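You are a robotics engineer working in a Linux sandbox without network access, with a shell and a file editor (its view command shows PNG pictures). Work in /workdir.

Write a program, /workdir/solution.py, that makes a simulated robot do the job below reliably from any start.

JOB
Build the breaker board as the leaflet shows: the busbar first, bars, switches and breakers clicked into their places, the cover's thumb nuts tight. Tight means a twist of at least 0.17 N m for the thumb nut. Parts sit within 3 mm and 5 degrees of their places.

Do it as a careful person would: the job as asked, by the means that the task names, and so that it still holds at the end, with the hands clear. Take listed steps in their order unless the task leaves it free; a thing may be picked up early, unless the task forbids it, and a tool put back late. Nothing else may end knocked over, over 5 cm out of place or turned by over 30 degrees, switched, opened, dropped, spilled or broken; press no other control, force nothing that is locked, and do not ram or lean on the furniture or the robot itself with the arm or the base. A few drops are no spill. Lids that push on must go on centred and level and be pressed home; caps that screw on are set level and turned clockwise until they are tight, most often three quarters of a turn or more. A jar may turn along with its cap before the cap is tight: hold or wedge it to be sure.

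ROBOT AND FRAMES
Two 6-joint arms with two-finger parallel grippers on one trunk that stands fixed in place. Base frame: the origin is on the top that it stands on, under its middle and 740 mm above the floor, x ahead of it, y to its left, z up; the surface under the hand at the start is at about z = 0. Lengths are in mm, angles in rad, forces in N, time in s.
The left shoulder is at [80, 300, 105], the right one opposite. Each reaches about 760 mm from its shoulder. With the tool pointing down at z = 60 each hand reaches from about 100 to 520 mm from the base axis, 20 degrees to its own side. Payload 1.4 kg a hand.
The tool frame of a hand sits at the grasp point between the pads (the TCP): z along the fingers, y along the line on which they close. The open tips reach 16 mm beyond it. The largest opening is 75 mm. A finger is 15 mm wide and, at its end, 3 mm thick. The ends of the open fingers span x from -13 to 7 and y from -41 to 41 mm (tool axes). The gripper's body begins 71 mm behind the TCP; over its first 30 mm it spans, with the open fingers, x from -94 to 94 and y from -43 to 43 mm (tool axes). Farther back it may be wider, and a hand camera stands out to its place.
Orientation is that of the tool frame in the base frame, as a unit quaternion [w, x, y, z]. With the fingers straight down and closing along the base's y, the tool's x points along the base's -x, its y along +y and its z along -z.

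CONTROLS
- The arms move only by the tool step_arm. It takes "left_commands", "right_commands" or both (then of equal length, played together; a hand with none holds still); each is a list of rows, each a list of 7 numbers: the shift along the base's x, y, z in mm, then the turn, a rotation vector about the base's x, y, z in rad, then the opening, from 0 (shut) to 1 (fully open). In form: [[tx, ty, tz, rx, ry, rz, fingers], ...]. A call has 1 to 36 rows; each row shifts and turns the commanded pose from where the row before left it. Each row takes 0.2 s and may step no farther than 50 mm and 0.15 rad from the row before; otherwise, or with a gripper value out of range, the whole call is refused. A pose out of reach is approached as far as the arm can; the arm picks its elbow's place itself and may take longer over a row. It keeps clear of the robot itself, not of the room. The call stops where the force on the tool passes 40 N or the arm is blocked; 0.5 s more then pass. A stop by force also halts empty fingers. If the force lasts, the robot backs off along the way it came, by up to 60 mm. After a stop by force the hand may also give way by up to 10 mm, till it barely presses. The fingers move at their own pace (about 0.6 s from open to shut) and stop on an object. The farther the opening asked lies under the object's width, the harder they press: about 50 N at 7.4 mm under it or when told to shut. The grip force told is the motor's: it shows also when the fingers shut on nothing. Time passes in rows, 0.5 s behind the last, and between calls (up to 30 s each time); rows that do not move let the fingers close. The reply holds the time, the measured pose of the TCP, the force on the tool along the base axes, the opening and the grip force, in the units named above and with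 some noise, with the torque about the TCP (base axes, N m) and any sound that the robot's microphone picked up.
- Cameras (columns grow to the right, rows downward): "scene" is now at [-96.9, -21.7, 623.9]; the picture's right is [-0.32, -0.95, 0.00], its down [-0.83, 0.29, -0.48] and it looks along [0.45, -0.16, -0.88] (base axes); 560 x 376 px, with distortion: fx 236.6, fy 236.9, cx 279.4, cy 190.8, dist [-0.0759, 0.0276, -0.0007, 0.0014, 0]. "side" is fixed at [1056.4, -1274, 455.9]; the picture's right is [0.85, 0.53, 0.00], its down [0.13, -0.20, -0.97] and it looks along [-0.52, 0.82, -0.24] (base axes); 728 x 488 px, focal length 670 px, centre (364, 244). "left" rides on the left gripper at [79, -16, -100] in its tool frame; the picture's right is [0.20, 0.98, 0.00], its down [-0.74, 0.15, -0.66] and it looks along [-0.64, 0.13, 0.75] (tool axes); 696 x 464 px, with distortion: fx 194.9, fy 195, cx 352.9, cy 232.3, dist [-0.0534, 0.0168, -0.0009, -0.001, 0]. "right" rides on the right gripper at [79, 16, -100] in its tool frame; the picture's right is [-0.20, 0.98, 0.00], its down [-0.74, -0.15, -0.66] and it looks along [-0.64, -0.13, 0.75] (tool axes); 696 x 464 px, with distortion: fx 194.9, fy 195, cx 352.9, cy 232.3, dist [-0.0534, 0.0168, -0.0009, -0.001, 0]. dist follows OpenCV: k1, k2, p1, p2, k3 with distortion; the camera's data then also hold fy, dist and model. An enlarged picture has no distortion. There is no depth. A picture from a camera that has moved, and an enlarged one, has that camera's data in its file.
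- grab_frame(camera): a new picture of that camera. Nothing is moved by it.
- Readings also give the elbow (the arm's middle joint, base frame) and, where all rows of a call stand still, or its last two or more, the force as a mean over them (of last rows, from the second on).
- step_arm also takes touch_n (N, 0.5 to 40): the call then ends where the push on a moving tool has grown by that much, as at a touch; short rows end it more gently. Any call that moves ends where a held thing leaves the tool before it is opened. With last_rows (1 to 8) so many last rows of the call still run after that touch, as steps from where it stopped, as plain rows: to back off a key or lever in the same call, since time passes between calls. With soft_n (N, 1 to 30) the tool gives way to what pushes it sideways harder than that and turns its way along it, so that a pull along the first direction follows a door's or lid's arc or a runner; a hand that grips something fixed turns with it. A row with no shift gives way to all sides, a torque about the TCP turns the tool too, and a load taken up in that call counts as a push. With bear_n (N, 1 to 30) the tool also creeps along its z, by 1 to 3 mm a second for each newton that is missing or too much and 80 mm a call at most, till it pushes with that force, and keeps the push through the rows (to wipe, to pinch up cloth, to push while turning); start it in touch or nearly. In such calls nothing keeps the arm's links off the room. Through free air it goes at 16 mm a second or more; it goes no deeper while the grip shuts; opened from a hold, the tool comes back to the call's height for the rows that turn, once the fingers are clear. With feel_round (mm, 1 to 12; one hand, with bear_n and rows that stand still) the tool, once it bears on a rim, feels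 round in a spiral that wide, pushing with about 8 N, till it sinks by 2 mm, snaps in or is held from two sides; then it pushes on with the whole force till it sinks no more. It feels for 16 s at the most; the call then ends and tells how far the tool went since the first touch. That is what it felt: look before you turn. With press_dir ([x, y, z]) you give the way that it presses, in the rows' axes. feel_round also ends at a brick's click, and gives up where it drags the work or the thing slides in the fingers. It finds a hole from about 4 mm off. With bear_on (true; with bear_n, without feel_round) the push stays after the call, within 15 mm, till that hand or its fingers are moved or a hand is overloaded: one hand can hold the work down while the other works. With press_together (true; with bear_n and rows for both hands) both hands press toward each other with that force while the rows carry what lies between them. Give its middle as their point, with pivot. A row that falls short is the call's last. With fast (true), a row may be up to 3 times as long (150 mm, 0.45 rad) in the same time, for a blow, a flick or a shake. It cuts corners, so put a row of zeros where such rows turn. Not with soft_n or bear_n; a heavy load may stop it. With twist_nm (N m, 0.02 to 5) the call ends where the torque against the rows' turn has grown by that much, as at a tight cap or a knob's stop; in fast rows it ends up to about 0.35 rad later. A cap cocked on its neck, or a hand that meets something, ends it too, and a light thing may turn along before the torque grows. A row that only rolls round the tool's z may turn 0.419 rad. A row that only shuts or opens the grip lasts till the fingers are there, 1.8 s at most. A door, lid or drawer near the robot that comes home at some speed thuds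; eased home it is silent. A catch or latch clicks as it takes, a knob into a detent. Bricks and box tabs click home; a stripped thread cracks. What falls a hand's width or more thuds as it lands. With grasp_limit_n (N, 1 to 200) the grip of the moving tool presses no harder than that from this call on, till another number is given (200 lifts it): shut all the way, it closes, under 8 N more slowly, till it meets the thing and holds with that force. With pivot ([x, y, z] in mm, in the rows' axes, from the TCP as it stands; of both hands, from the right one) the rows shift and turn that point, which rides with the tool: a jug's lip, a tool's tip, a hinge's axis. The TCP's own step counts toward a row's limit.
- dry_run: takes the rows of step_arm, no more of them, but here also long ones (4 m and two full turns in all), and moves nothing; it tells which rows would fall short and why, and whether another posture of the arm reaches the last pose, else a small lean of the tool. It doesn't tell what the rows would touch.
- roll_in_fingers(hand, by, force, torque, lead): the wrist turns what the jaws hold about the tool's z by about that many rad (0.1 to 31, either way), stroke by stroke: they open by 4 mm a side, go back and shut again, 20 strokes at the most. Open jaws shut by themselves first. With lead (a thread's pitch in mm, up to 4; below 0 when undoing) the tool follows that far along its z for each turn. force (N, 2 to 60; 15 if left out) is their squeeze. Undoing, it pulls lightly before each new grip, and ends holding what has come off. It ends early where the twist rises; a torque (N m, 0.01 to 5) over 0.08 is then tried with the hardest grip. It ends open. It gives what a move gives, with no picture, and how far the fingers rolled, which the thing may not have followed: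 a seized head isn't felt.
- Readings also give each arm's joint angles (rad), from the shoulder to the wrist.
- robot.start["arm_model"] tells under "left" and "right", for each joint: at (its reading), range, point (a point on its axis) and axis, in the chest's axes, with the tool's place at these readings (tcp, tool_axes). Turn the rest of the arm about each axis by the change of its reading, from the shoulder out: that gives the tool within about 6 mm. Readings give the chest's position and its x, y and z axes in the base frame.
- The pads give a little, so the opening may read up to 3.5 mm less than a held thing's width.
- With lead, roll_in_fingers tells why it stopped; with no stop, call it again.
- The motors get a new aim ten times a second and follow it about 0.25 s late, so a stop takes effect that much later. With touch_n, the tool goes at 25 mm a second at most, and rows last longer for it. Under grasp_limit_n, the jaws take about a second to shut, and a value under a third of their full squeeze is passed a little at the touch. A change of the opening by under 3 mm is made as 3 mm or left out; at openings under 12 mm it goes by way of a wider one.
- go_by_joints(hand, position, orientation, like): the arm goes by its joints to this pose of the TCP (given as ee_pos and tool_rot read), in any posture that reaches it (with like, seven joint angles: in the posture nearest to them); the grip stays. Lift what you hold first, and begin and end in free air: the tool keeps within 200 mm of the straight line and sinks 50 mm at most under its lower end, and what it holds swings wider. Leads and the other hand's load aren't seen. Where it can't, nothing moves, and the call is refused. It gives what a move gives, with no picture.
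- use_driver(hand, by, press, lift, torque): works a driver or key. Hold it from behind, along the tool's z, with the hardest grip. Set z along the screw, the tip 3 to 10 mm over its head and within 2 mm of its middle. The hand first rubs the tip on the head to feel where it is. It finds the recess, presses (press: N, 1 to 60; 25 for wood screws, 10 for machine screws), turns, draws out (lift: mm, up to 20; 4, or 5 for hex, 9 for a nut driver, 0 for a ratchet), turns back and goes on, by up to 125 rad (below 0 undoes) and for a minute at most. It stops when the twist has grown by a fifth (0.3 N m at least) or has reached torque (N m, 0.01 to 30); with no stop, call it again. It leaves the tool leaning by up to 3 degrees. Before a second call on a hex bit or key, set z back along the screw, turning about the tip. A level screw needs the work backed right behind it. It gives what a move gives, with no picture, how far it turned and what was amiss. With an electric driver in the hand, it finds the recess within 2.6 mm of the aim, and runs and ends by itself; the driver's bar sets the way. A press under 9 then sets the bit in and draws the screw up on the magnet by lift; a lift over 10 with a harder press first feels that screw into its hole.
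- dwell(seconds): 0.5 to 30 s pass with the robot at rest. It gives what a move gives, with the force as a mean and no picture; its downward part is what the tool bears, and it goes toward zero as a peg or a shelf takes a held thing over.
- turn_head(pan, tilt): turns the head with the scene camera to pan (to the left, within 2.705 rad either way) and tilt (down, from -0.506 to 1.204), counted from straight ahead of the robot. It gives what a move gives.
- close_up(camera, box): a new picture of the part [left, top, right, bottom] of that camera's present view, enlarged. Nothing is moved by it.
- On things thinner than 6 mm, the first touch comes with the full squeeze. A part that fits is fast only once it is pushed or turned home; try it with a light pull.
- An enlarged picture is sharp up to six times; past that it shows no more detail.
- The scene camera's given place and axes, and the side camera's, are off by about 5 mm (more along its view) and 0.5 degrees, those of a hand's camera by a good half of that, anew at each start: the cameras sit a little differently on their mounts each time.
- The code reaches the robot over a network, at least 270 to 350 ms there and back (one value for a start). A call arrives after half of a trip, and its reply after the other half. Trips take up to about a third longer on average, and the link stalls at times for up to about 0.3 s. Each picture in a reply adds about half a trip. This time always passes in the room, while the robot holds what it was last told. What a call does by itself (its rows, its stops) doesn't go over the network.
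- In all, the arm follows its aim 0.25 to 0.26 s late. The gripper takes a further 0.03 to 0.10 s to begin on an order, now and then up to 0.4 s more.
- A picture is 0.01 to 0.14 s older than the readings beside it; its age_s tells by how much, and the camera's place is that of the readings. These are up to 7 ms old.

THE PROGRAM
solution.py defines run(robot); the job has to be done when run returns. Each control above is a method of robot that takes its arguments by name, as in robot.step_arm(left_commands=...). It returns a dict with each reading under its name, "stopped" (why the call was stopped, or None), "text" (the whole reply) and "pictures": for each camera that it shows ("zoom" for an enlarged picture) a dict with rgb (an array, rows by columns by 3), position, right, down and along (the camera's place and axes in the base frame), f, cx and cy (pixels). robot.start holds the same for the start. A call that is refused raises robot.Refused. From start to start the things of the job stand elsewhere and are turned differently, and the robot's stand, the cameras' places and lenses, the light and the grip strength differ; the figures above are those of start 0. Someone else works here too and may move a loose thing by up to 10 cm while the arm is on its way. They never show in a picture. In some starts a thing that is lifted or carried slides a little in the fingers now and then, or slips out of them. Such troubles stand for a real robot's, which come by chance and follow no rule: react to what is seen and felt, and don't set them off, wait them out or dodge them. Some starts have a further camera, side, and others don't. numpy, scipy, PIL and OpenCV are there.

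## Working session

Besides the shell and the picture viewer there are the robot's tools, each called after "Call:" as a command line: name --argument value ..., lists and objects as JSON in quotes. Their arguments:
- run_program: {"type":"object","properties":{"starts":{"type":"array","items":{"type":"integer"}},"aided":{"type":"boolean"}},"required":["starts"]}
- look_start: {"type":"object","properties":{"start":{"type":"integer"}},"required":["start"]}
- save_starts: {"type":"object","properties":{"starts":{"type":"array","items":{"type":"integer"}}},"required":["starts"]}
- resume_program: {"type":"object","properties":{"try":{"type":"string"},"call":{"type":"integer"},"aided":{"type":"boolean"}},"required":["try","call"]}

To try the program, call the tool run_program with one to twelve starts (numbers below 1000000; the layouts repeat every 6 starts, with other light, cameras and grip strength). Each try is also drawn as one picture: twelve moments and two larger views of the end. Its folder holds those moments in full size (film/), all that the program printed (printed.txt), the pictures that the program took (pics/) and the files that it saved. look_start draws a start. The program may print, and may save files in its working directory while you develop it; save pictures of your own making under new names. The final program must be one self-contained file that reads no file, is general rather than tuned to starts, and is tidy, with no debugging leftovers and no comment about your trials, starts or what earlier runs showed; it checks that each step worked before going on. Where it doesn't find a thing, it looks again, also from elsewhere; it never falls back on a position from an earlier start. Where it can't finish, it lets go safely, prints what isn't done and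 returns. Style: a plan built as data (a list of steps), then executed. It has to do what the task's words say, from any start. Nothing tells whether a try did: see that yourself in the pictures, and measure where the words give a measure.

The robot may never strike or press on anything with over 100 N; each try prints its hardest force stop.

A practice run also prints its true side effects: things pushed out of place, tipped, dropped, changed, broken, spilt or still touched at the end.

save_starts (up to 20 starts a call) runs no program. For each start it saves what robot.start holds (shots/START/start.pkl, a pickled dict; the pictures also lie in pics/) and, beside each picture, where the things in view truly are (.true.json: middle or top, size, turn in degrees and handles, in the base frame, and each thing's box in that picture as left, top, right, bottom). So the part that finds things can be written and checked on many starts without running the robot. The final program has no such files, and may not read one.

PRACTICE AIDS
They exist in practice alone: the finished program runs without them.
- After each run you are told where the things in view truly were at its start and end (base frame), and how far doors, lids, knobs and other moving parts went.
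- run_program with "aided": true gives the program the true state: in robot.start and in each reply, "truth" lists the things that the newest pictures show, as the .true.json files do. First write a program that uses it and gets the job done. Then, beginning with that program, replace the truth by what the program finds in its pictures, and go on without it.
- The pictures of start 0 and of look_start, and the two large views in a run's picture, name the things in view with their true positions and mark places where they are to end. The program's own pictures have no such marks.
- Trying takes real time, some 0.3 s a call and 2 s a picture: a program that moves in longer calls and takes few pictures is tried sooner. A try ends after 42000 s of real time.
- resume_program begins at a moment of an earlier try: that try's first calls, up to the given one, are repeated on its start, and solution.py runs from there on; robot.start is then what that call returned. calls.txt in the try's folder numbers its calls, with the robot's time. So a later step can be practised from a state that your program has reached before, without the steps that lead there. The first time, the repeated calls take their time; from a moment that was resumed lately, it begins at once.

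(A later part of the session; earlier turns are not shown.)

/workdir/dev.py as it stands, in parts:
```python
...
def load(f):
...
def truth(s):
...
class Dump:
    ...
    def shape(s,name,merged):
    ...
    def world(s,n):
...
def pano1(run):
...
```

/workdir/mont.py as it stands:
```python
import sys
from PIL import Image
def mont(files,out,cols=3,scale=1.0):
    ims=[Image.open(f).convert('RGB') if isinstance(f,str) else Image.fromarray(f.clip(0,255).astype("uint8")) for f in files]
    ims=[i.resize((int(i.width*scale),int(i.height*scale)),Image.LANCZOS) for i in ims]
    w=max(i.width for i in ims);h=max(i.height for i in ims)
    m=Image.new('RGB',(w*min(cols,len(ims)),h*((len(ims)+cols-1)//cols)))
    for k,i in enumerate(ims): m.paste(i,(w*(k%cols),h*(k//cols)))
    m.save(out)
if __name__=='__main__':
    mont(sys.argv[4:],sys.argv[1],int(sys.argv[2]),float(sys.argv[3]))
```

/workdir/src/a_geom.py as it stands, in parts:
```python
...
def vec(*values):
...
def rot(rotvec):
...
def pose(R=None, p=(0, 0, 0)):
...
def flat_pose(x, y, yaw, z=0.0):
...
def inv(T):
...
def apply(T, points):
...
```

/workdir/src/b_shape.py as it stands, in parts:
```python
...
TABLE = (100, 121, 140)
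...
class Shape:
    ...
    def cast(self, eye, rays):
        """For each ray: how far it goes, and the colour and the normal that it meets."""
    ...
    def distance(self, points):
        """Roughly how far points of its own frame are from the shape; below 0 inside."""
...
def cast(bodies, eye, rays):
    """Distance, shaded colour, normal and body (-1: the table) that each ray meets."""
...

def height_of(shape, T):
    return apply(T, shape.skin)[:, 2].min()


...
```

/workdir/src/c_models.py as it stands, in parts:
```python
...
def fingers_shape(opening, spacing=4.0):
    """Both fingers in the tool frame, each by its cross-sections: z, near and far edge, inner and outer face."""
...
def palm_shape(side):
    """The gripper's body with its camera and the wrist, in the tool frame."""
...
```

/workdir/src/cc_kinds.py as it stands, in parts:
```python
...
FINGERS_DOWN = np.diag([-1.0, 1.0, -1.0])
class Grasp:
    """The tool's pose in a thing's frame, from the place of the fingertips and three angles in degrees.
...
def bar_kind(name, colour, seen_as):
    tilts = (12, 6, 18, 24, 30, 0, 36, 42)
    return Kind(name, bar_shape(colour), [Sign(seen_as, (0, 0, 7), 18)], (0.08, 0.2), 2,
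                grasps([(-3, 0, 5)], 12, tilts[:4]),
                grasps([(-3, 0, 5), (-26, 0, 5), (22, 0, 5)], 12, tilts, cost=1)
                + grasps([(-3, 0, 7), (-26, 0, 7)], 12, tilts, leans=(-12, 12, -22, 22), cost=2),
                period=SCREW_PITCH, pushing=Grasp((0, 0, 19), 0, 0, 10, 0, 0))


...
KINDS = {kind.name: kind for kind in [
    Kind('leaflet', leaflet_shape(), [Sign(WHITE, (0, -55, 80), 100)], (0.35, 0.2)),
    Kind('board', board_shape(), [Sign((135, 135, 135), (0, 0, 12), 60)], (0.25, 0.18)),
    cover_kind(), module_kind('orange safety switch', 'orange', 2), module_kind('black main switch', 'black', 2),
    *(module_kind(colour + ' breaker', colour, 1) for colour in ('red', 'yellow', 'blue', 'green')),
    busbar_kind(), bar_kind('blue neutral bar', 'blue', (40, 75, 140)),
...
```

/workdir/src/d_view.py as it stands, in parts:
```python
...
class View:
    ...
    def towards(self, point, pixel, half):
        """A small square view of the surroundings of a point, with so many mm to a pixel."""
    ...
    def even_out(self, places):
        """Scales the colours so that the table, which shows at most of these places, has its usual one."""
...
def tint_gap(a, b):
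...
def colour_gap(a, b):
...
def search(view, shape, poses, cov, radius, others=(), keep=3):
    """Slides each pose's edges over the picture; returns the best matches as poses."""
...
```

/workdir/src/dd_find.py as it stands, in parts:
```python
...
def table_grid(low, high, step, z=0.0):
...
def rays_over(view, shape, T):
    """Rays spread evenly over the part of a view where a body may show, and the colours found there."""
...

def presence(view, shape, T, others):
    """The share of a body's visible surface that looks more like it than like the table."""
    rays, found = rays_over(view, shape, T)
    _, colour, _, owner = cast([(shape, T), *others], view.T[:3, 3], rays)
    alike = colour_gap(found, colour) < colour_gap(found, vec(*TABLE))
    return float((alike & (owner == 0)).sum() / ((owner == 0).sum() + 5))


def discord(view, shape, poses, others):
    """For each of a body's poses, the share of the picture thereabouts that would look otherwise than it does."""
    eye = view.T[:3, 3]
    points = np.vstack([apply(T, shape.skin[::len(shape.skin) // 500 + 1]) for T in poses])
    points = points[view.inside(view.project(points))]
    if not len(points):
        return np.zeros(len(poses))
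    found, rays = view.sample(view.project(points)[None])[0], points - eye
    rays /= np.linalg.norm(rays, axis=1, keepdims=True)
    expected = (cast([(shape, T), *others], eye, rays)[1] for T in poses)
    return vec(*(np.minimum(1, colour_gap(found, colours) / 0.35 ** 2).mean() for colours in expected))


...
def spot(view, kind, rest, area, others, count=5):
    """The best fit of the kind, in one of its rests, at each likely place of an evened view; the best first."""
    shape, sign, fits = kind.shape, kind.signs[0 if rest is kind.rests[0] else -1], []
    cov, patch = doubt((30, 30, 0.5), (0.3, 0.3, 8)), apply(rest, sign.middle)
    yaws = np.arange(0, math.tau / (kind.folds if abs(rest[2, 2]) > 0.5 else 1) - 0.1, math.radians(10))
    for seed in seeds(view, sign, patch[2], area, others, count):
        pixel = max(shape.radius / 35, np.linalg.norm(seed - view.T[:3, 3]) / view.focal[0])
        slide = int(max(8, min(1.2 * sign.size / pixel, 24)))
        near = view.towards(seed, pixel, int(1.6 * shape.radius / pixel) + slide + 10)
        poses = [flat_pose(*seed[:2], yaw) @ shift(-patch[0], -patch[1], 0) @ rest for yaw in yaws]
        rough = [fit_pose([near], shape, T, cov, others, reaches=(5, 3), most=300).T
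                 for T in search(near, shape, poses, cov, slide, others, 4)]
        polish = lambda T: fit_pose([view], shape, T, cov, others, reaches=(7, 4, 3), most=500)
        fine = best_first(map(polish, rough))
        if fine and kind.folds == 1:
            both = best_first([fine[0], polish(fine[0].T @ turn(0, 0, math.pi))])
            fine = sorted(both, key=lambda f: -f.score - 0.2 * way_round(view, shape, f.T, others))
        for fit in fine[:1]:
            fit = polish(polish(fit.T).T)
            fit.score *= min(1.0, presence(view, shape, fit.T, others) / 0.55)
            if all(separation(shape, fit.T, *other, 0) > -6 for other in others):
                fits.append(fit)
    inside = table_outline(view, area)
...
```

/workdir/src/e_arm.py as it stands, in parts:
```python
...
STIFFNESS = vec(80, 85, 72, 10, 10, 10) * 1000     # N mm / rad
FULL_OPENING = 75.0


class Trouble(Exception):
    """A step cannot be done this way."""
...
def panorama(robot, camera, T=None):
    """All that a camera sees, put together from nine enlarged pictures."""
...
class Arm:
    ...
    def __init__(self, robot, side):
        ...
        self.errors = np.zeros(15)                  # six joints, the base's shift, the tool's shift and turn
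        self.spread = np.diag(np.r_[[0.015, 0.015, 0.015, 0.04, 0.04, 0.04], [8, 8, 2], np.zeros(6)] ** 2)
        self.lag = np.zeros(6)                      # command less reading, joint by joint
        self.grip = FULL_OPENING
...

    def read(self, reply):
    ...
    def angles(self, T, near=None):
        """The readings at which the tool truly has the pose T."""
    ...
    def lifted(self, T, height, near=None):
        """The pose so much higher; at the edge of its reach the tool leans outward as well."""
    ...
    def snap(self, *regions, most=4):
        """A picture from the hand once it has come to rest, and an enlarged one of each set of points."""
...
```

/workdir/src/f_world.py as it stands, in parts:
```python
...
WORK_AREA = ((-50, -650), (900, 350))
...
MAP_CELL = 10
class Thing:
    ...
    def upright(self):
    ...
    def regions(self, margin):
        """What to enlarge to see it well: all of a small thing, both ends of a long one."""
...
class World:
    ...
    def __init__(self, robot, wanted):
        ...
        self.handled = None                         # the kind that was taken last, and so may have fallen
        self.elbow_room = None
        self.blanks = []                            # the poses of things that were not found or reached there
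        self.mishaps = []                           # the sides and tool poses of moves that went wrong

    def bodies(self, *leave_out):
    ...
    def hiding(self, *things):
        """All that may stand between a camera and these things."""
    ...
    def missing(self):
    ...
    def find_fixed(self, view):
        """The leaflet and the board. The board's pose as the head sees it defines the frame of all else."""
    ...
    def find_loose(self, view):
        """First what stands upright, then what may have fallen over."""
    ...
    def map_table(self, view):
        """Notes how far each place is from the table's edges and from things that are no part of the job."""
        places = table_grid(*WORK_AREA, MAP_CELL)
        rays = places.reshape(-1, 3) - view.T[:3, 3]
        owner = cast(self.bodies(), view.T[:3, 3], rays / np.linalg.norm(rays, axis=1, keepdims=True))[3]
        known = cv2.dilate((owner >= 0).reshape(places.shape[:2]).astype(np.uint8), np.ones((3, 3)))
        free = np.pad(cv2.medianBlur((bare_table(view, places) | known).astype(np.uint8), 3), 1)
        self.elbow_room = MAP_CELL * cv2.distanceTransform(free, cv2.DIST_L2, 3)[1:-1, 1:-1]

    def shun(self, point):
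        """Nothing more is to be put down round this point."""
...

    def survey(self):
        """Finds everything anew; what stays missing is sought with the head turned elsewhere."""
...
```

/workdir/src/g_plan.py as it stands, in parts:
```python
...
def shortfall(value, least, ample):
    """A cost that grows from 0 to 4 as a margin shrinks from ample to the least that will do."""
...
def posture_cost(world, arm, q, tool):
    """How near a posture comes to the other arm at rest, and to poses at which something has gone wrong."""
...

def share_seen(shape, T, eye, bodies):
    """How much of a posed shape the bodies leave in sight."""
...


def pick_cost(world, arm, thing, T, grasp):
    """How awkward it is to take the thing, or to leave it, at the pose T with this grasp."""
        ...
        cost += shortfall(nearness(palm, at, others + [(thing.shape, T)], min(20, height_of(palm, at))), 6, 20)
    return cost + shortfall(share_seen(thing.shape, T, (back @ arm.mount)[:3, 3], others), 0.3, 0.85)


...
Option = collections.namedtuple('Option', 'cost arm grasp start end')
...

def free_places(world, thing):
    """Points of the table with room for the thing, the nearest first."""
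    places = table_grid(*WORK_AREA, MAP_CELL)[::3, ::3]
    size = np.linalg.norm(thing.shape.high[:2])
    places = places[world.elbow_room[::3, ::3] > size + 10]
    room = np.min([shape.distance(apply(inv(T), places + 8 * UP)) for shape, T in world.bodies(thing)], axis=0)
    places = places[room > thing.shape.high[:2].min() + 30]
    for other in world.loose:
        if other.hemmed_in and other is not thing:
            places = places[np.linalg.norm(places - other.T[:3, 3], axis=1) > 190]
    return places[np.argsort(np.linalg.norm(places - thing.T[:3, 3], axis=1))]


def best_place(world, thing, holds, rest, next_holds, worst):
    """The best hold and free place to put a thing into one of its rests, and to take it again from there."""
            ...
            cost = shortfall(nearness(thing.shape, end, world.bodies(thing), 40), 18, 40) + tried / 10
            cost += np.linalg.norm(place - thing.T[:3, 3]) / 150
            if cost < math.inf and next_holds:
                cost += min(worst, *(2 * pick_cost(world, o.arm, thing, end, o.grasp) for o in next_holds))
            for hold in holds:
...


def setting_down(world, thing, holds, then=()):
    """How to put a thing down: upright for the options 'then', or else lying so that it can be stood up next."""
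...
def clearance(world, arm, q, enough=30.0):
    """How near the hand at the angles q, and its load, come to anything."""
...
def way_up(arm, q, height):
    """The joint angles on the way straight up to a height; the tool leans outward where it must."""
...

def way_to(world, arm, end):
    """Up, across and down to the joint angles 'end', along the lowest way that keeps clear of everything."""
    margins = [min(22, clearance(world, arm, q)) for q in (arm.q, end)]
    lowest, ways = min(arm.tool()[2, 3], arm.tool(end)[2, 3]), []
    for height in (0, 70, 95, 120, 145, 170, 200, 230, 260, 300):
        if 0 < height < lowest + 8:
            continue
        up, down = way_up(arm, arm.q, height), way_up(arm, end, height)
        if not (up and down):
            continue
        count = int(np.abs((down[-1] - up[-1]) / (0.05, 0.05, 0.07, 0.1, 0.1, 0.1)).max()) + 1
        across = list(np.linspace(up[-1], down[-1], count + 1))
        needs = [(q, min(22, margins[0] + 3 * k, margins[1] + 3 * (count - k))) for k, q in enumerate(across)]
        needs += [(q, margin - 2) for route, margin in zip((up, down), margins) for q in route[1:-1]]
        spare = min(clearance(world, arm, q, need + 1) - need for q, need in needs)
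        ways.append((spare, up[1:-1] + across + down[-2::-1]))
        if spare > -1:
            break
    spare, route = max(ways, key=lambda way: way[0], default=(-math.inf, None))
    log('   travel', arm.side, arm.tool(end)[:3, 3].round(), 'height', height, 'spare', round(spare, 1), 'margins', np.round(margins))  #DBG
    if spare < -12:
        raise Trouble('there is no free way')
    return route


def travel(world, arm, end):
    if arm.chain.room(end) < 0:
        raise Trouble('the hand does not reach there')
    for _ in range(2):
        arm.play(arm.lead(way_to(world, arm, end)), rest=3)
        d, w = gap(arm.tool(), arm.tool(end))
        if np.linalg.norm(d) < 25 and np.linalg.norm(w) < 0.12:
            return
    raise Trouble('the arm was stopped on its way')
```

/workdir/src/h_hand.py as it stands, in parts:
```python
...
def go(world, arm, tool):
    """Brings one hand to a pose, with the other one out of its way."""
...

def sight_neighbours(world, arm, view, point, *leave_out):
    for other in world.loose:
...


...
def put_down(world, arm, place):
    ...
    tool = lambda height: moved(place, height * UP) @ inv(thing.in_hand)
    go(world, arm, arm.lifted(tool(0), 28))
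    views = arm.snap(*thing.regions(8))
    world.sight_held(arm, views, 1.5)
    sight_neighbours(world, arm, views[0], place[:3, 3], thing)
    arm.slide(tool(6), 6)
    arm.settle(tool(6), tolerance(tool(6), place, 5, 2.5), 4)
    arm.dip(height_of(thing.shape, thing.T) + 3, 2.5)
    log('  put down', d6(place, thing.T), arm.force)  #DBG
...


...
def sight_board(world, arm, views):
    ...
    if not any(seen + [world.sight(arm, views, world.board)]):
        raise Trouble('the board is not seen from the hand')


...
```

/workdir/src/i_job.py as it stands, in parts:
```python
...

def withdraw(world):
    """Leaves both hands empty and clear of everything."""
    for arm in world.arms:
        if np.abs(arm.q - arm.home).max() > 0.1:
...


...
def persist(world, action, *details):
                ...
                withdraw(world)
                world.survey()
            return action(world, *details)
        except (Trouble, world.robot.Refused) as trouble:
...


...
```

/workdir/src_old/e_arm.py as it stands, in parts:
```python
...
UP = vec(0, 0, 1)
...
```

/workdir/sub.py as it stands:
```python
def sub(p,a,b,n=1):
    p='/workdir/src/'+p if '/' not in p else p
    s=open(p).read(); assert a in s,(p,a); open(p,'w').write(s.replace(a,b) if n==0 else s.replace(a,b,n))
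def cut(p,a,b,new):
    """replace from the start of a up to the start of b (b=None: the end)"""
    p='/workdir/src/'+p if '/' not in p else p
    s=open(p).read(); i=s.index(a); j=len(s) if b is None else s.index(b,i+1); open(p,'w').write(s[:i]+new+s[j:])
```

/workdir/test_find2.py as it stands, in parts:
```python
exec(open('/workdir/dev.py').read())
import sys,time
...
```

```bash
cd /workdir && cat > /tmp/f1.py <<'E'
exec(open('/workdir/dev.py').read())
import sys
def log(*a): pass
_presence=presence; rec=[]
def presence(view,shape,T,others):
    rays,found=rays_over(view,shape,T); eye=view.T[:3,3]
    _,colour,_,owner=cast([(shape,T),*others],eye,rays); alone=cast([(shape,T)],eye,rays)[3]==0
    p=_presence(view,shape,T,others)
    rec.append(dict(T=T,found=found[owner==0],colour=colour[owner==0],total=alone.sum(),p=p)); return p
_spot=spot; out=[]
def spot(view,kind,rest,area,others,count=5):
    del rec[:]; fits=_spot(view,kind,rest,area,others,count)
    for f in fits:
        r=[r for r in rec if r['T'] is f.T][0]; us=[u for u in tr if kind.name in u['name']]
        e=min([np.linalg.norm(np.array(u['centre'][:2])-f.T[:2,3]) for u in us] or [0 if f is fits[0] else 99])
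        out.append(dict(r,s=s,name=kind.name,score=f.score,raw=f.score/max(1e-9,min(1,r['p']/0.55)),count=f.count,true=e<25,upright=rest is kind.rests[0]))
    return fits
for s in eval(sys.argv[1]):
    run=f'{"040" if s<72 else "041"}_start{s}'; v=pano1(run); w=Dump(run).world(15); w.fixed=[]; w.loose=[]; w.board=None; tr=[u for u in truth(s%6)]
    tr=[u for u in tr]+[dict(name='x',centre=(0,0))]; tr0=tr
    w.find_fixed(v); del out[len([o for o in out if o['s']!=s]):]; w.find_loose(v)
pickle.dump(out,open(f'/tmp/cand{sys.argv[2]}.pkl','wb'))
E
(python3 /tmp/f1.py "range(60,72)" a & python3 /tmp/f1.py "range(72,84)" b; wait)
cat > /tmp/f2.py <<'E'
exec(open('/workdir/dev.py').read())
C=pickle.load(open('/tmp/canda.pkl','rb'))+pickle.load(open('/tmp/candb.pkl','rb'))
def report(fn):
    for name in KINDS:
        t=sorted((round(fn(c),2),c['s']) for c in C if c['name']==name and c['true'] and c['upright']); f=sorted(((round(fn(c),2),c['s']) for c in C if c['name']==name and not c['true']),reverse=True)
        if t: print(name.ljust(20),'true',sorted(set(t))[:4],'false',sorted(set(f),reverse=True)[:5])
if __name__=='__main__':
    report(lambda c:c['score'])
E
python3 /tmp/f2.py
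```

```text
cover                true [(0.68, 83), (0.72, 80), (0.73, 67), (0.73, 77)] false [(0.51, 74), (0.49, 62), (0.46, 75), (0.45, 81), (0.44, 79)]
orange safety switch true [(0.61, 82), (0.68, 69), (0.69, 63), (0.7, 79)] false [(0.4, 75), (0.4, 68), (0.4, 65), (0.39, 83), (0.39, 78)]
black main switch    true [(0.64, 63), (0.67, 73), (0.67, 82), (0.69, 72)] false [(0.35, 77), (0.35, 70), (0.35, 65), (0.34, 76), (0.34, 71)]
red breaker          true [(0.55, 82), (0.57, 79), (0.58, 67), (0.58, 73)] false [(0.15, 65), (0.14, 77), (0.14, 71), (0.13, 64), (0.12, 78)]
yellow breaker       true [(0.53, 69), (0.55, 74), (0.55, 80), (0.56, 82)] false []
blue breaker         true [(0.62, 80), (0.64, 72), (0.64, 82), (0.66, 60)] false [(0.17, 82), (0.11, 70), (0.03, 80), (0.03, 65), (0.02, 79)]
green breaker        true [(0.6, 63), (0.62, 82), (0.65, 79), (0.66, 73)] false [(0.07, 70), (0.07, 64), (0.06, 82), (0.06, 76), (0.05, 83)]
busbar               true [(0.35, 79), (0.36, 61), (0.36, 71), (0.37, 73)] false []
blue neutral bar     true [(0.09, 80), (0.11, 61), (0.11, 74), (0.12, 79)] false [(0.32, 80), (0.3, 82), (0.26, 81), (0.21, 80), (0.17, 67)]
green earth bar      true [(0.21, 61), (0.24, 79), (0.26, 66), (0.26, 72)] false [(0.83, 80), (0.4, 80), (0.32, 81), (0.17, 79), (0.08, 67)]
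thumb nut            true [(0.69, 82), (0.79, 70), (0.79, 76), (0.8, 64)] false [(0.57, 82), (0.51, 72), (0.47, 63), (0.44, 61), (0.43, 61)]
```

```bash
cd /workdir && cat > /tmp/f3.py <<'E'
__name__='x'; exec(open('/tmp/f2.py').read())
def pres(c,shades=(1,0.6,0.35),extra=()):
    f=c['found']; bg=np.min([colour_gap(f,vec(*TABLE)*k) for k in shades]+[colour_gap(f,vec(*e)) for e in extra],0)
    return (colour_gap(f,c['colour'])<bg).sum()/(len(f)+5)
def agree(c,s=0.25):
    return np.exp(-0.5*tint_gap(c['found'],c['colour'])/s**2).sum()/(len(c['found'])+5)
for name in('blue neutral bar','green earth bar','thumb nut','cover'):
  for tr in (True,False):
    cs=[c for c in C if c['name']==name and c['true']==tr and c['score']>(0.04 if 'bar' in name else 0.4)]
    rows=np.array([[c['s'],c['raw'],c['p'],pres(c),agree(c),len(c['found'])/c['total'],c['count']] for c in cs])
    print(name,tr); 
    if tr: print(' min',rows.min(0),'med',np.median(rows,0))
    else: print(rows[np.argsort(-rows[:,1]*np.minimum(1,rows[:,2]/.55))][:7])
E
python3 /tmp/f3.py
```

```text
blue neutral bar True
 min [ 60.     0.16   0.32   0.32   0.38   1.   425.  ] med [ 71.5    0.27   0.6    0.57   0.53   1.   472.5 ]
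blue neutral bar False
[[ 80.     0.53   0.34   0.34   0.42   0.11  98.  ]
 [ 82.     0.44   0.37   0.37   0.51   0.11 129.  ]
 [ 81.     0.51   0.29   0.29   0.31   0.05  47.  ]
 [ 80.     0.34   0.34   0.34   0.5    0.19 153.  ]
 [ 67.     0.22   0.43   0.43   0.45   0.21 155.  ]
 [ 80.     0.29   0.2    0.2    0.36   0.28 173.  ]
 [ 78.     0.18   0.27   0.2    0.34   0.51 252.  ]]
green earth bar True
 min [ 60.     0.24   0.47   0.43   0.47   1.   379.  ] med [ 71.5    0.33   0.78   0.69   0.61   1.   472.5 ]
green earth bar False
[[ 80.     0.83   0.72   0.72   0.76   0.04  53.  ]
 [ 80.     0.53   0.41   0.41   0.48   0.1   92.  ]
 [ 81.     0.52   0.34   0.34   0.37   0.09  86.  ]
 [ 79.     0.39   0.24   0.24   0.28   0.12  78.  ]
 [ 67.     0.38   0.12   0.12   0.15   0.08  48.  ]
 [ 67.     0.41   0.09   0.09   0.12   0.06  40.  ]
 [ 72.     0.17   0.17   0.14   0.32   0.42 210.  ]]
thumb nut True
 min [ 60.     0.69   0.92   0.37   0.95   1.   134.  ] med [ 71.5    0.88   0.94   0.56   0.97   1.   144.  ]
thumb nut False
[[82.    0.57  0.96  0.22  0.96  0.49 75.  ]
 [72.    0.51  0.95  0.61  0.96  0.63 64.  ]
 [72.    0.51  0.95  0.61  0.96  0.63 64.  ]
 [63.    0.47  1.    0.59  0.95  0.47 41.  ]
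 [63.    0.47  1.    0.59  0.95  0.47 41.  ]
 [61.    0.44  0.87  0.05  0.88  0.37 47.  ]
 [61.    0.44  0.87  0.05  0.88  0.37 47.  ]]
cover True
 min [ 60.     0.68   0.78   0.76   0.95   0.99 446.  ] med [ 73.     0.77   0.97   0.97   0.98   1.   467.  ]
cover False
[[ 74.     0.51   0.56   0.56   0.84   0.75 306.  ]
 [ 74.     0.51   0.57   0.56   0.84   0.75 306.  ]
 [ 62.     0.51   0.54   0.53   0.84   0.75 270.  ]
 [ 75.     0.49   0.52   0.52   0.83   0.76 308.  ]
 [ 81.     0.5    0.5    0.5    0.83   0.76 270.  ]
 [ 81.     0.49   0.5    0.5    0.83   0.76 270.  ]
 [ 70.     0.53   0.46   0.46   0.84   0.78 274.  ]]
```

```bash
cd /workdir && cat > /tmp/f4.py <<'E'
__name__='x'; exec(open('/tmp/f2.py').read())
ims=[]
for s in (80,61,74,79,60):
    c=[c for c in C if c['s']==s and c['true'] and c['name']=='blue neutral bar'][0]
    v=pano1(f'{"040" if s<72 else "041"}_start{s}'); v.rgb=np.clip(v.rgb,0,255).astype('u1'); n=v.towards(c['T'][:3,3]+(0,0,9),0.3,170)
    S=KINDS[c['name']].shape; pix=np.stack(np.meshgrid(np.arange(340),np.arange(340)),-1).reshape(-1,2)
    rays=np.c_[(pix-n.centre)/n.focal,np.ones(len(pix))]@n.T[:3,:3].T; rays/=np.linalg.norm(rays,axis=1,keepdims=True)
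    ren=cast([(S,c['T'])],n.T[:3,3],rays)[1].reshape(340,340,3).astype('u1')
    ims.append(np.vstack([n.rgb,ren]))
mont(ims,'/workdir/pics/t.png',5)
E
python3 /tmp/f4.py
```

```text
(no output)
```

View /workdir/pics/t.png

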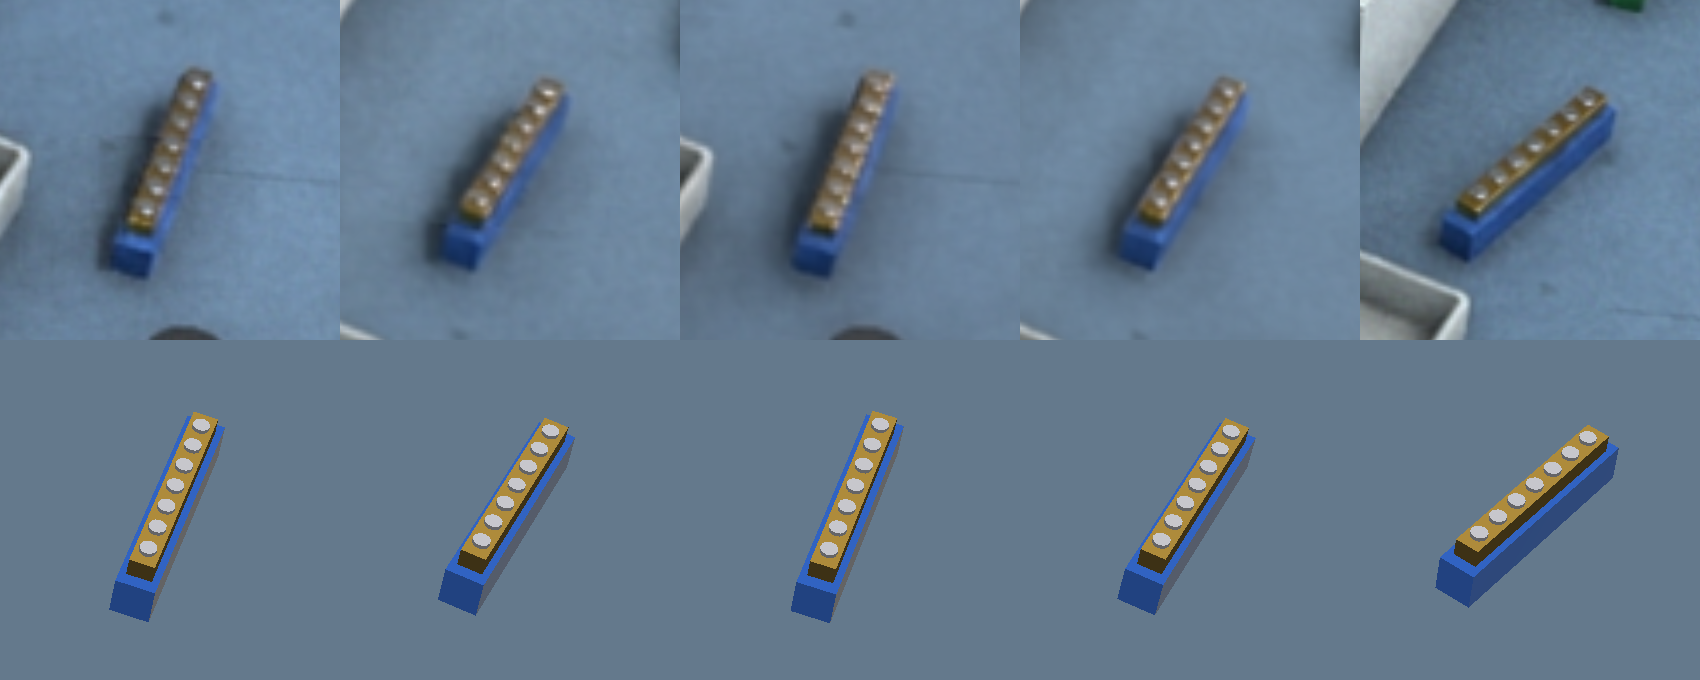

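```bash
cd /workdir && cat > /tmp/e4.py <<'E'
from sub import *
cut('src/dd_find.py','def presence(','def discord(','''def presence(view, shape, T, others):
    """From 0 to 1, whether enough of a body is in sight, and looks more like it than like the table."""
    rays, found = rays_over(view, shape, T)
    _, colour, _, owner = cast([(shape, T), *others], view.T[:3, 3], rays)
    whole, seen = (cast([(shape, T)], view.T[:3, 3], rays)[3] == 0).sum(), (owner == 0).sum()
    alike = (colour_gap(found, colour) < colour_gap(found, vec(*TABLE))) & (owner == 0)
    return min(1.0, alike.sum() / (0.55 * seen + 3)) * min(1.0, seen / (0.7 * whole + 1))


''')
sub('src/dd_find.py','fit.score *= min(1.0, presence(view, shape, fit.T, others) / 0.55)','fit.score *= presence(view, shape, fit.T, others)')
sub('src/cc_kinds.py','(0.08, 0.2), 2','(0.06, 0.2), 2')
E
PYTHONPATH=. python3 /tmp/e4.py; cat > /tmp/g1.py <<'E'
import glob,re
for f in sorted(glob.glob('/workdir/runs/0[234]*_start*/log.txt')):
    if not re.search('02[89]|030|04[01]',f): continue
    L=open(f).read().split('\n'); cur=None
    for i,l in enumerate(L):
        if ' MOVE ' in l: cur=l.split('MOVE ')[1].split(' [')[0]
        if 'TROUBLE' in l and 'slipped' in l:
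            key=cur.replace('busbar','comb').replace('cover','breaker board cover')
            t=[x for x in L[max(0,i-6):i+4] if 'truth '+key in x]
            print(f.split('/')[3],l.split()[0],cur,re.sub(r'\s+',' ',t[-1].split(key)[1])[:90] if t else '')
E
python3 /tmp/g1.py
```

```text
028_start36 [326] orange safety switch  [226.0, -234.0, 37.0] -66.0 {'tilt': 0, 'foot_top_z': [0.0, 75.0]}
029_start45 [247] black main switch  [326.0, 38.0, 37.0] 5.0 {'tilt': 0, 'foot_top_z': [0.0, 75.0]}
030_start49 [658] green breaker  [192.0, 171.0, 9.0] 171.0 {'tilt': 90, 'foot_top_z': [0.0, 17.0]}
030_start51 [994] cover  [521.0, -410.0, 41.0] 16.0 {'tilt': 0, 'foot_top_z': [0.0, 82.0]}
030_start54 [277] orange safety switch  [231.0, -230.0, 37.0] -60.0 {'tilt': 0, 'foot_top_z': [0.0, 75.0]}
030_start57 [193] black main switch  [340.0, 197.0, 18.0] 95.0 {'tilt': 90, 'foot_top_z': [0.0, 35.0]}
030_start58 [329] orange safety switch  [204.0, -138.0, 18.0] 103.0 {'tilt': 90, 'foot_top_z': [0.0, 35.0]}
030_start59 [820] green breaker  [263.0, 144.0, 37.0] -71.0 {'tilt': 0, 'foot_top_z': [0.0, 75.0]}
030_start59 [900] green breaker  [202.0, 106.0, 9.0] -36.0 {'tilt': 90, 'foot_top_z': [0.0, 17.0]}
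040_start66 [275] orange safety switch  [292.0, -226.0, 37.0] -41.0 {'tilt': 0, 'foot_top_z': [0.0, 75.0]}
040_start66 [742] yellow breaker  [134.0, 31.0, 37.0] -76.0 {'tilt': 0, 'foot_top_z': [0.0, 75.0]}
040_start66 [1236] cover  [496.0, -433.0, 41.0] 47.0 {'tilt': 0, 'foot_top_z': [0.0, 82.0]}
041_start72 [1633] black main switch  [258.0, 91.0, 37.0] -24.0 {'tilt': 0, 'foot_top_z': [0.0, 75.0]}
041_start73 [726] black main switch  [318.0, 12.0, 37.0] -35.0 {'tilt': 0, 'foot_top_z': [0.0, 75.0]}
041_start78 [507] blue breaker  [127.0, -116.0, 37.0] -54.0 {'tilt': 0, 'foot_top_z': [0.0, 75.0]}
041_start83 [504] yellow breaker  [74.0, 62.0, 9.0] 152.0 {'tilt': 90, 'foot_top_z': [0.0, 17.0]}
```

```bash
cd /workdir && cat > /tmp/e5.py <<'E'
from sub import *
sub('src/b_shape.py','def height_of(','''def in_sight(points, eye, bodies):
    """Which of the points the bodies do not hide."""
    far = np.linalg.norm(points - eye, axis=1)
    return cast(bodies, eye, (points - eye) / far[:, None])[0] > far - 1


def height_of(''')
cut('src/g_plan.py','def share_seen(','def pick_cost(','')
sub('src/g_plan.py','''    return cost + shortfall(share_seen(thing.shape, T, (back @ arm.mount)[:3, 3], others), 0.3, 0.85)
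''','''    skin = apply(T, thing.shape.skin[::len(thing.shape.skin) // 30 + 1])
    return cost + shortfall(in_sight(skin, (back @ arm.mount)[:3, 3], others).mean(), 0.3, 0.85)
''')
cut('src/g_plan.py','def free_places(','def best_place(','''def free_places(world, thing):
    """Points of the table with room for the thing and in sight of the head, the nearest first."""
    places = world.open_table(np.linalg.norm(thing.shape.high[:2]) + 10, thing.shape.high[:2].min() + 30, thing)
    places = places[in_sight(places + 8 * UP, world.head, world.bodies(thing))]
    for other in world.loose:
        if other.hemmed_in and other is not thing:
            places = places[np.linalg.norm(places - other.T[:3, 3], axis=1) > 190]
    return places[np.argsort(np.linalg.norm(places - thing.T[:3, 3], axis=1))]


''')
sub('src/g_plan.py','''            cost += np.linalg.norm(place - thing.T[:3, 3]) / 150
''','''            cost += np.linalg.norm(place - thing.T[:3, 3]) / 150
            cost += 0 if thing.upright() else shortfall(np.linalg.norm(place), 0, 300)
''')
sub('src/f_world.py','''    def shun(self, point):''','''    def open_table(self, from_edges, from_things, *leave_out):
        """Points of the table that are so far from its edges and from the things on it."""
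        places = table_grid(*WORK_AREA, MAP_CELL)[::3, ::3][self.elbow_room[::3, ::3] > from_edges]
        room = np.min([shape.distance(apply(inv(T), places + 8 * UP)) for shape, T in self.bodies(*leave_out)], axis=0)
        return places[room > from_things]

    def shun(self, point):''')
sub('src/f_world.py','''        self.elbow_room = None
''','''        self.head, self.elbow_room = None, None     # where the head's camera is, and a map of the free table
''')
sub('src/f_world.py','''        places = table_grid(*WORK_AREA, MAP_CELL)
        rays = places.reshape(-1, 3) - view.T[:3, 3]
        owner = cast(self.bodies(), view.T[:3, 3], rays / np.linalg.norm(rays, axis=1, keepdims=True))[3]
        known = cv2.dilate((owner >= 0).reshape(places.shape[:2]).astype(np.uint8), np.ones((3, 3)))
''','''        self.head, places = view.T[:3, 3], table_grid(*WORK_AREA, MAP_CELL)
        hidden = ~in_sight(places.reshape(-1, 3), self.head, self.bodies())
        known = cv2.dilate(hidden.reshape(places.shape[:2]).astype(np.uint8), np.ones((3, 3)))
''')
cut('src/g_plan.py','def way_to(','def travel(','''def way_to(world, arm, end):
    """Up, across and down to the joint angles 'end', along the lowest way that keeps clear of everything.

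    Where no straight way does, the arm swings out to its own side on the way.
    """
    margins = [min(22, clearance(world, arm, q)) for q in (arm.q, end)]
    lowest, ways = min(arm.tool()[2, 3], arm.tool(end)[2, 3]), []
    outward = np.eye(6)[0] * np.sign(arm.chain.points[0][1] * arm.chain.axes[0][2])
    for swing, height in itertools.product((0, 0.4, 0.8), (0, 70, 95, 120, 145, 170, 200, 230, 260, 300)):
        if 0 < height < lowest + 8:
            continue
        up, down = way_up(arm, arm.q, height), way_up(arm, end, height)
        if not (up and down):
            continue
        count = int(np.abs((down[-1] - up[-1]) / (0.05, 0.05, 0.07, 0.1, 0.1, 0.1)).max() + 50 * swing) + 1
        bow = np.outer(np.sin(np.linspace(0, math.pi, count + 1)), swing * outward)
        across = list(np.linspace(up[-1], down[-1], count + 1) + bow)
        needs = [(q, min(22, margins[0] + 3 * k, margins[1] + 3 * (count - k))) for k, q in enumerate(across)]
        needs += [(q, margin - 2) for route, margin in zip((up, down), margins) for q in route[1:-1]]
        spare = min(clearance(world, arm, q, need + 1) - need for q, need in needs)
        ways.append((spare - 3 * swing, up[1:-1] + across + down[-2::-1]))
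        if spare > -1:
            break
    spare, route = max(ways, key=lambda way: way[0], default=(-math.inf, None))
    log('   travel', arm.side, arm.tool(end)[:3, 3].round(), 'height', height, 'swing', swing, 'spare', round(spare, 1), 'margins', np.round(margins))  #DBG
    if spare < -12:
        raise Trouble('there is no free way')
    return route


def lookout(world, points):
    """The arm and the tool's pose from which a hand's camera sees the most of these points, and which it sees."""
    outlooks = []
    for arm, bearing, (radius, tilt), roll in itertools.product(
            world.arms, np.arange(-4, 5) * 0.35, ((260, 0), (400, 0.35), (560, 0.8)), (0, 1.5, -1.5, 2.6, -2.6)):
        frame = flat_pose(*arm.chain.points[0][:2], bearing)
        tool = frame @ pose(rot((0, -tilt, 0)) @ FINGERS_DOWN @ rot((0, 0, roll)), (radius, 0, 160))
        q = arm.angles(tool)
        if arm.chain.room(q) > 0.05 and posture_cost(world, arm, q, tool) < 4 and clearance(world, arm, q) > 25:
            eye, hand = tool @ arm.mount, [(fingers_shape(round(arm.opening)), tool), (palm_shape(arm.side), tool)]
            ahead = apply(inv(eye), points)
            seen = (np.abs(ahead[:, :2]) < ahead[:, 2:] * (1.6, 1.05)).all(1) & (np.linalg.norm(ahead, axis=1) < 480)
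            outlooks.append((arm, tool, seen & in_sight(points, eye[:3, 3], world.bodies() + hand)))
    return max(outlooks, key=lambda outlook: outlook[2].sum())


''')
sub('src/h_hand.py','def sight_neighbours(','''def look_round(world):
    """Finds everything anew. For what the head doesn't find, the hands look where it cannot see."""
    world.survey()
    table = world.open_table(5, 8) + 8 * UP
    hidden = table[~in_sight(table, world.head, world.bodies())]
    for _ in range(4):
        if not world.board or not world.missing():
            return
        arm, tool, seen = lookout(world, hidden if len(hidden) > 5 else table)
        go(world, arm, tool)
        view = panorama(world.robot, arm.side, arm.tool() @ arm.mount)
        view.even_out(table[in_sight(table, view.T[:3, 3], world.hiding())])
        world.find_loose(view)
        hidden = hidden[~seen] if len(hidden) > 5 else table[~seen]


def sight_neighbours(''')
sub('src/i_job.py','''                withdraw(world)
                world.survey()
''','''                withdraw(world)
                look_round(world)
''')
sub('src/i_job.py','''        world.survey()
    if not world.board:''','''        look_round(world)
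    if not world.board:''')
sub('src/h_hand.py','''    go(world, arm, arm.lifted(tool(0), 28))
    views = arm.snap(*thing.regions(8))
''','''    try:
        go(world, arm, arm.lifted(tool(0), 28))
    except Trouble:
        world.shun(place[:3, 3])
        raise
    views = arm.snap(*thing.regions(8))
''')
sub('src/h_hand.py','''        raise Trouble('the board is not seen from the hand')
''','''        arm.spread += FIRST_SPREAD
        raise Trouble('the board is not seen from the hand')
''')
sub('src/e_arm.py','''        self.spread = np.diag(np.r_[[0.015, 0.015, 0.015, 0.04, 0.04, 0.04], [8, 8, 2], np.zeros(6)] ** 2)
''','''        self.spread = FIRST_SPREAD.copy()
''')
sub('src/e_arm.py','''FULL_OPENING = 75.0
''','''FIRST_SPREAD = np.diag(np.r_[[0.015, 0.015, 0.015, 0.04, 0.04, 0.04], [8, 8, 2], np.zeros(6)] ** 2)
FULL_OPENING = 75.0
''')
E
PYTHONPATH=. python3 /tmp/e5.py; cat > /tmp/g2.py <<'E'
exec(open('/workdir/dev.py').read())
import time
D=Dump('041_start83'); w=D.world(597); w.head=vec(-97,-22,624); arm=w.arms[0]; t0=time.time()
arm.grasp=Grasp((0,0,0),0,0,0,0,0); arm.grasp.__dict__.update(D.states[597]['arms'][0]['graspv'])
mv=setting_down(w,arm.held,[Option(0.,arm,arm.grasp,None,None)]); print(mv.cost,mv.end[:3,3],time.time()-t0)
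for p in (mv.end,pose(mv.end[:3,:3],(70,-110,0))):
    try: way_to(w,arm,arm.angles(arm.lifted(p@inv(arm.held.in_hand),28)))
    except Trouble as e: print(e)
    print(time.time()-t0)
D=Dump('041_start81'); w=D.world(206); w.head=vec(-97,-22,624); t0=time.time()
table=w.open_table(5,8)+8*UP; hidden=table[~in_sight(table,w.head,w.bodies())]; print(len(table),len(hidden))
for k in range(4):
    arm,tool,seen=lookout(w,hidden); print(arm.side,tool[:3,3],tool[:3,0],seen.sum(),hidden[seen].mean(0),time.time()-t0); hidden=hidden[~seen]
E
python3 /tmp/g2.py
```

```text
3.011723703391076 [ 160. -110.    0.] 0.44610595703125
   travel right [ 164. -118.   95.] height 300 swing 0.8 spare -20.2 margins [22 22]
there is no free way
2.4206557273864746
   travel right [  74. -118.   67.] height 300 swing 0.8 spare -30.0 margins [22.  0.]
there is no free way
4.456126928329468
784 88
left [586.05 492.02 160.  ] [-0.65 -0.24 -0.72] 19 [832.63 272.11   8.  ] 0.5267434120178223
left [435.75 162.84 160.  ] [ 0.28  0.96 -0.02] 16 [752.5  173.12   8.  ] 1.0661797523498535
right [ 460. -300.  160.] [-0.07  1.   -0.02] 10 [ 250. -353.    8.] 1.5778920650482178
right [ 620. -300.  160.] [-0.7   0.   -0.72] 8 [ 846.25 -121.25    8.  ] 2.0763540267944336
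```

```bash
cd /workdir && ls && wc -l src/* && cat mk
```

```text
__pycache__
bench.py
board.pkl
board2.pkl
board3.pkl
cal.pkl
dev.py
dump.py
exp
found12.pkl
found13.pkl
found14.pkl
found15.pkl
found16.pkl
found17.pkl
fr.npy
fr.py
fr2.py
kin_test.py
lg
mk
models_dev.py
mont.py
o1.txt
o2.txt
orbit.pkl
pics
runs
shots
show.py
solution.py
src
src_bak1
src_bak2
src_bak3
src_bak4
src_bak5
src_old
start0
stats.py
sub.py
t.py
t2.py
t3.py
test_find.py
test_find2.py
test_plan.py
   134 src/a_geom.py
   163 src/b_shape.py
   112 src/c_models.py
   122 src/cc_kinds.py
   252 src/d_view.py
   120 src/dd_find.py
   279 src/e_arm.py
   228 src/f_world.py
   246 src/g_plan.py
   320 src/h_hand.py
   158 src/i_job.py
  2134 total
#!/bin/bash
# ./mk [extra files]: dev build.  ./mk final: tidy build
cd /workdir; S="src/a_geom.py src/b_shape.py src/c_models.py src/cc_kinds.py src/d_view.py src/dd_find.py src/e_arm.py src/f_world.py src/g_plan.py src/h_hand.py src/i_job.py"
if [ "$1" = final ]; then cat $S | grep -v '#DBG' > solution.py; else cat $S exp/harness.py "$@" > solution.py; fi
python3 -m py_compile solution.py
```

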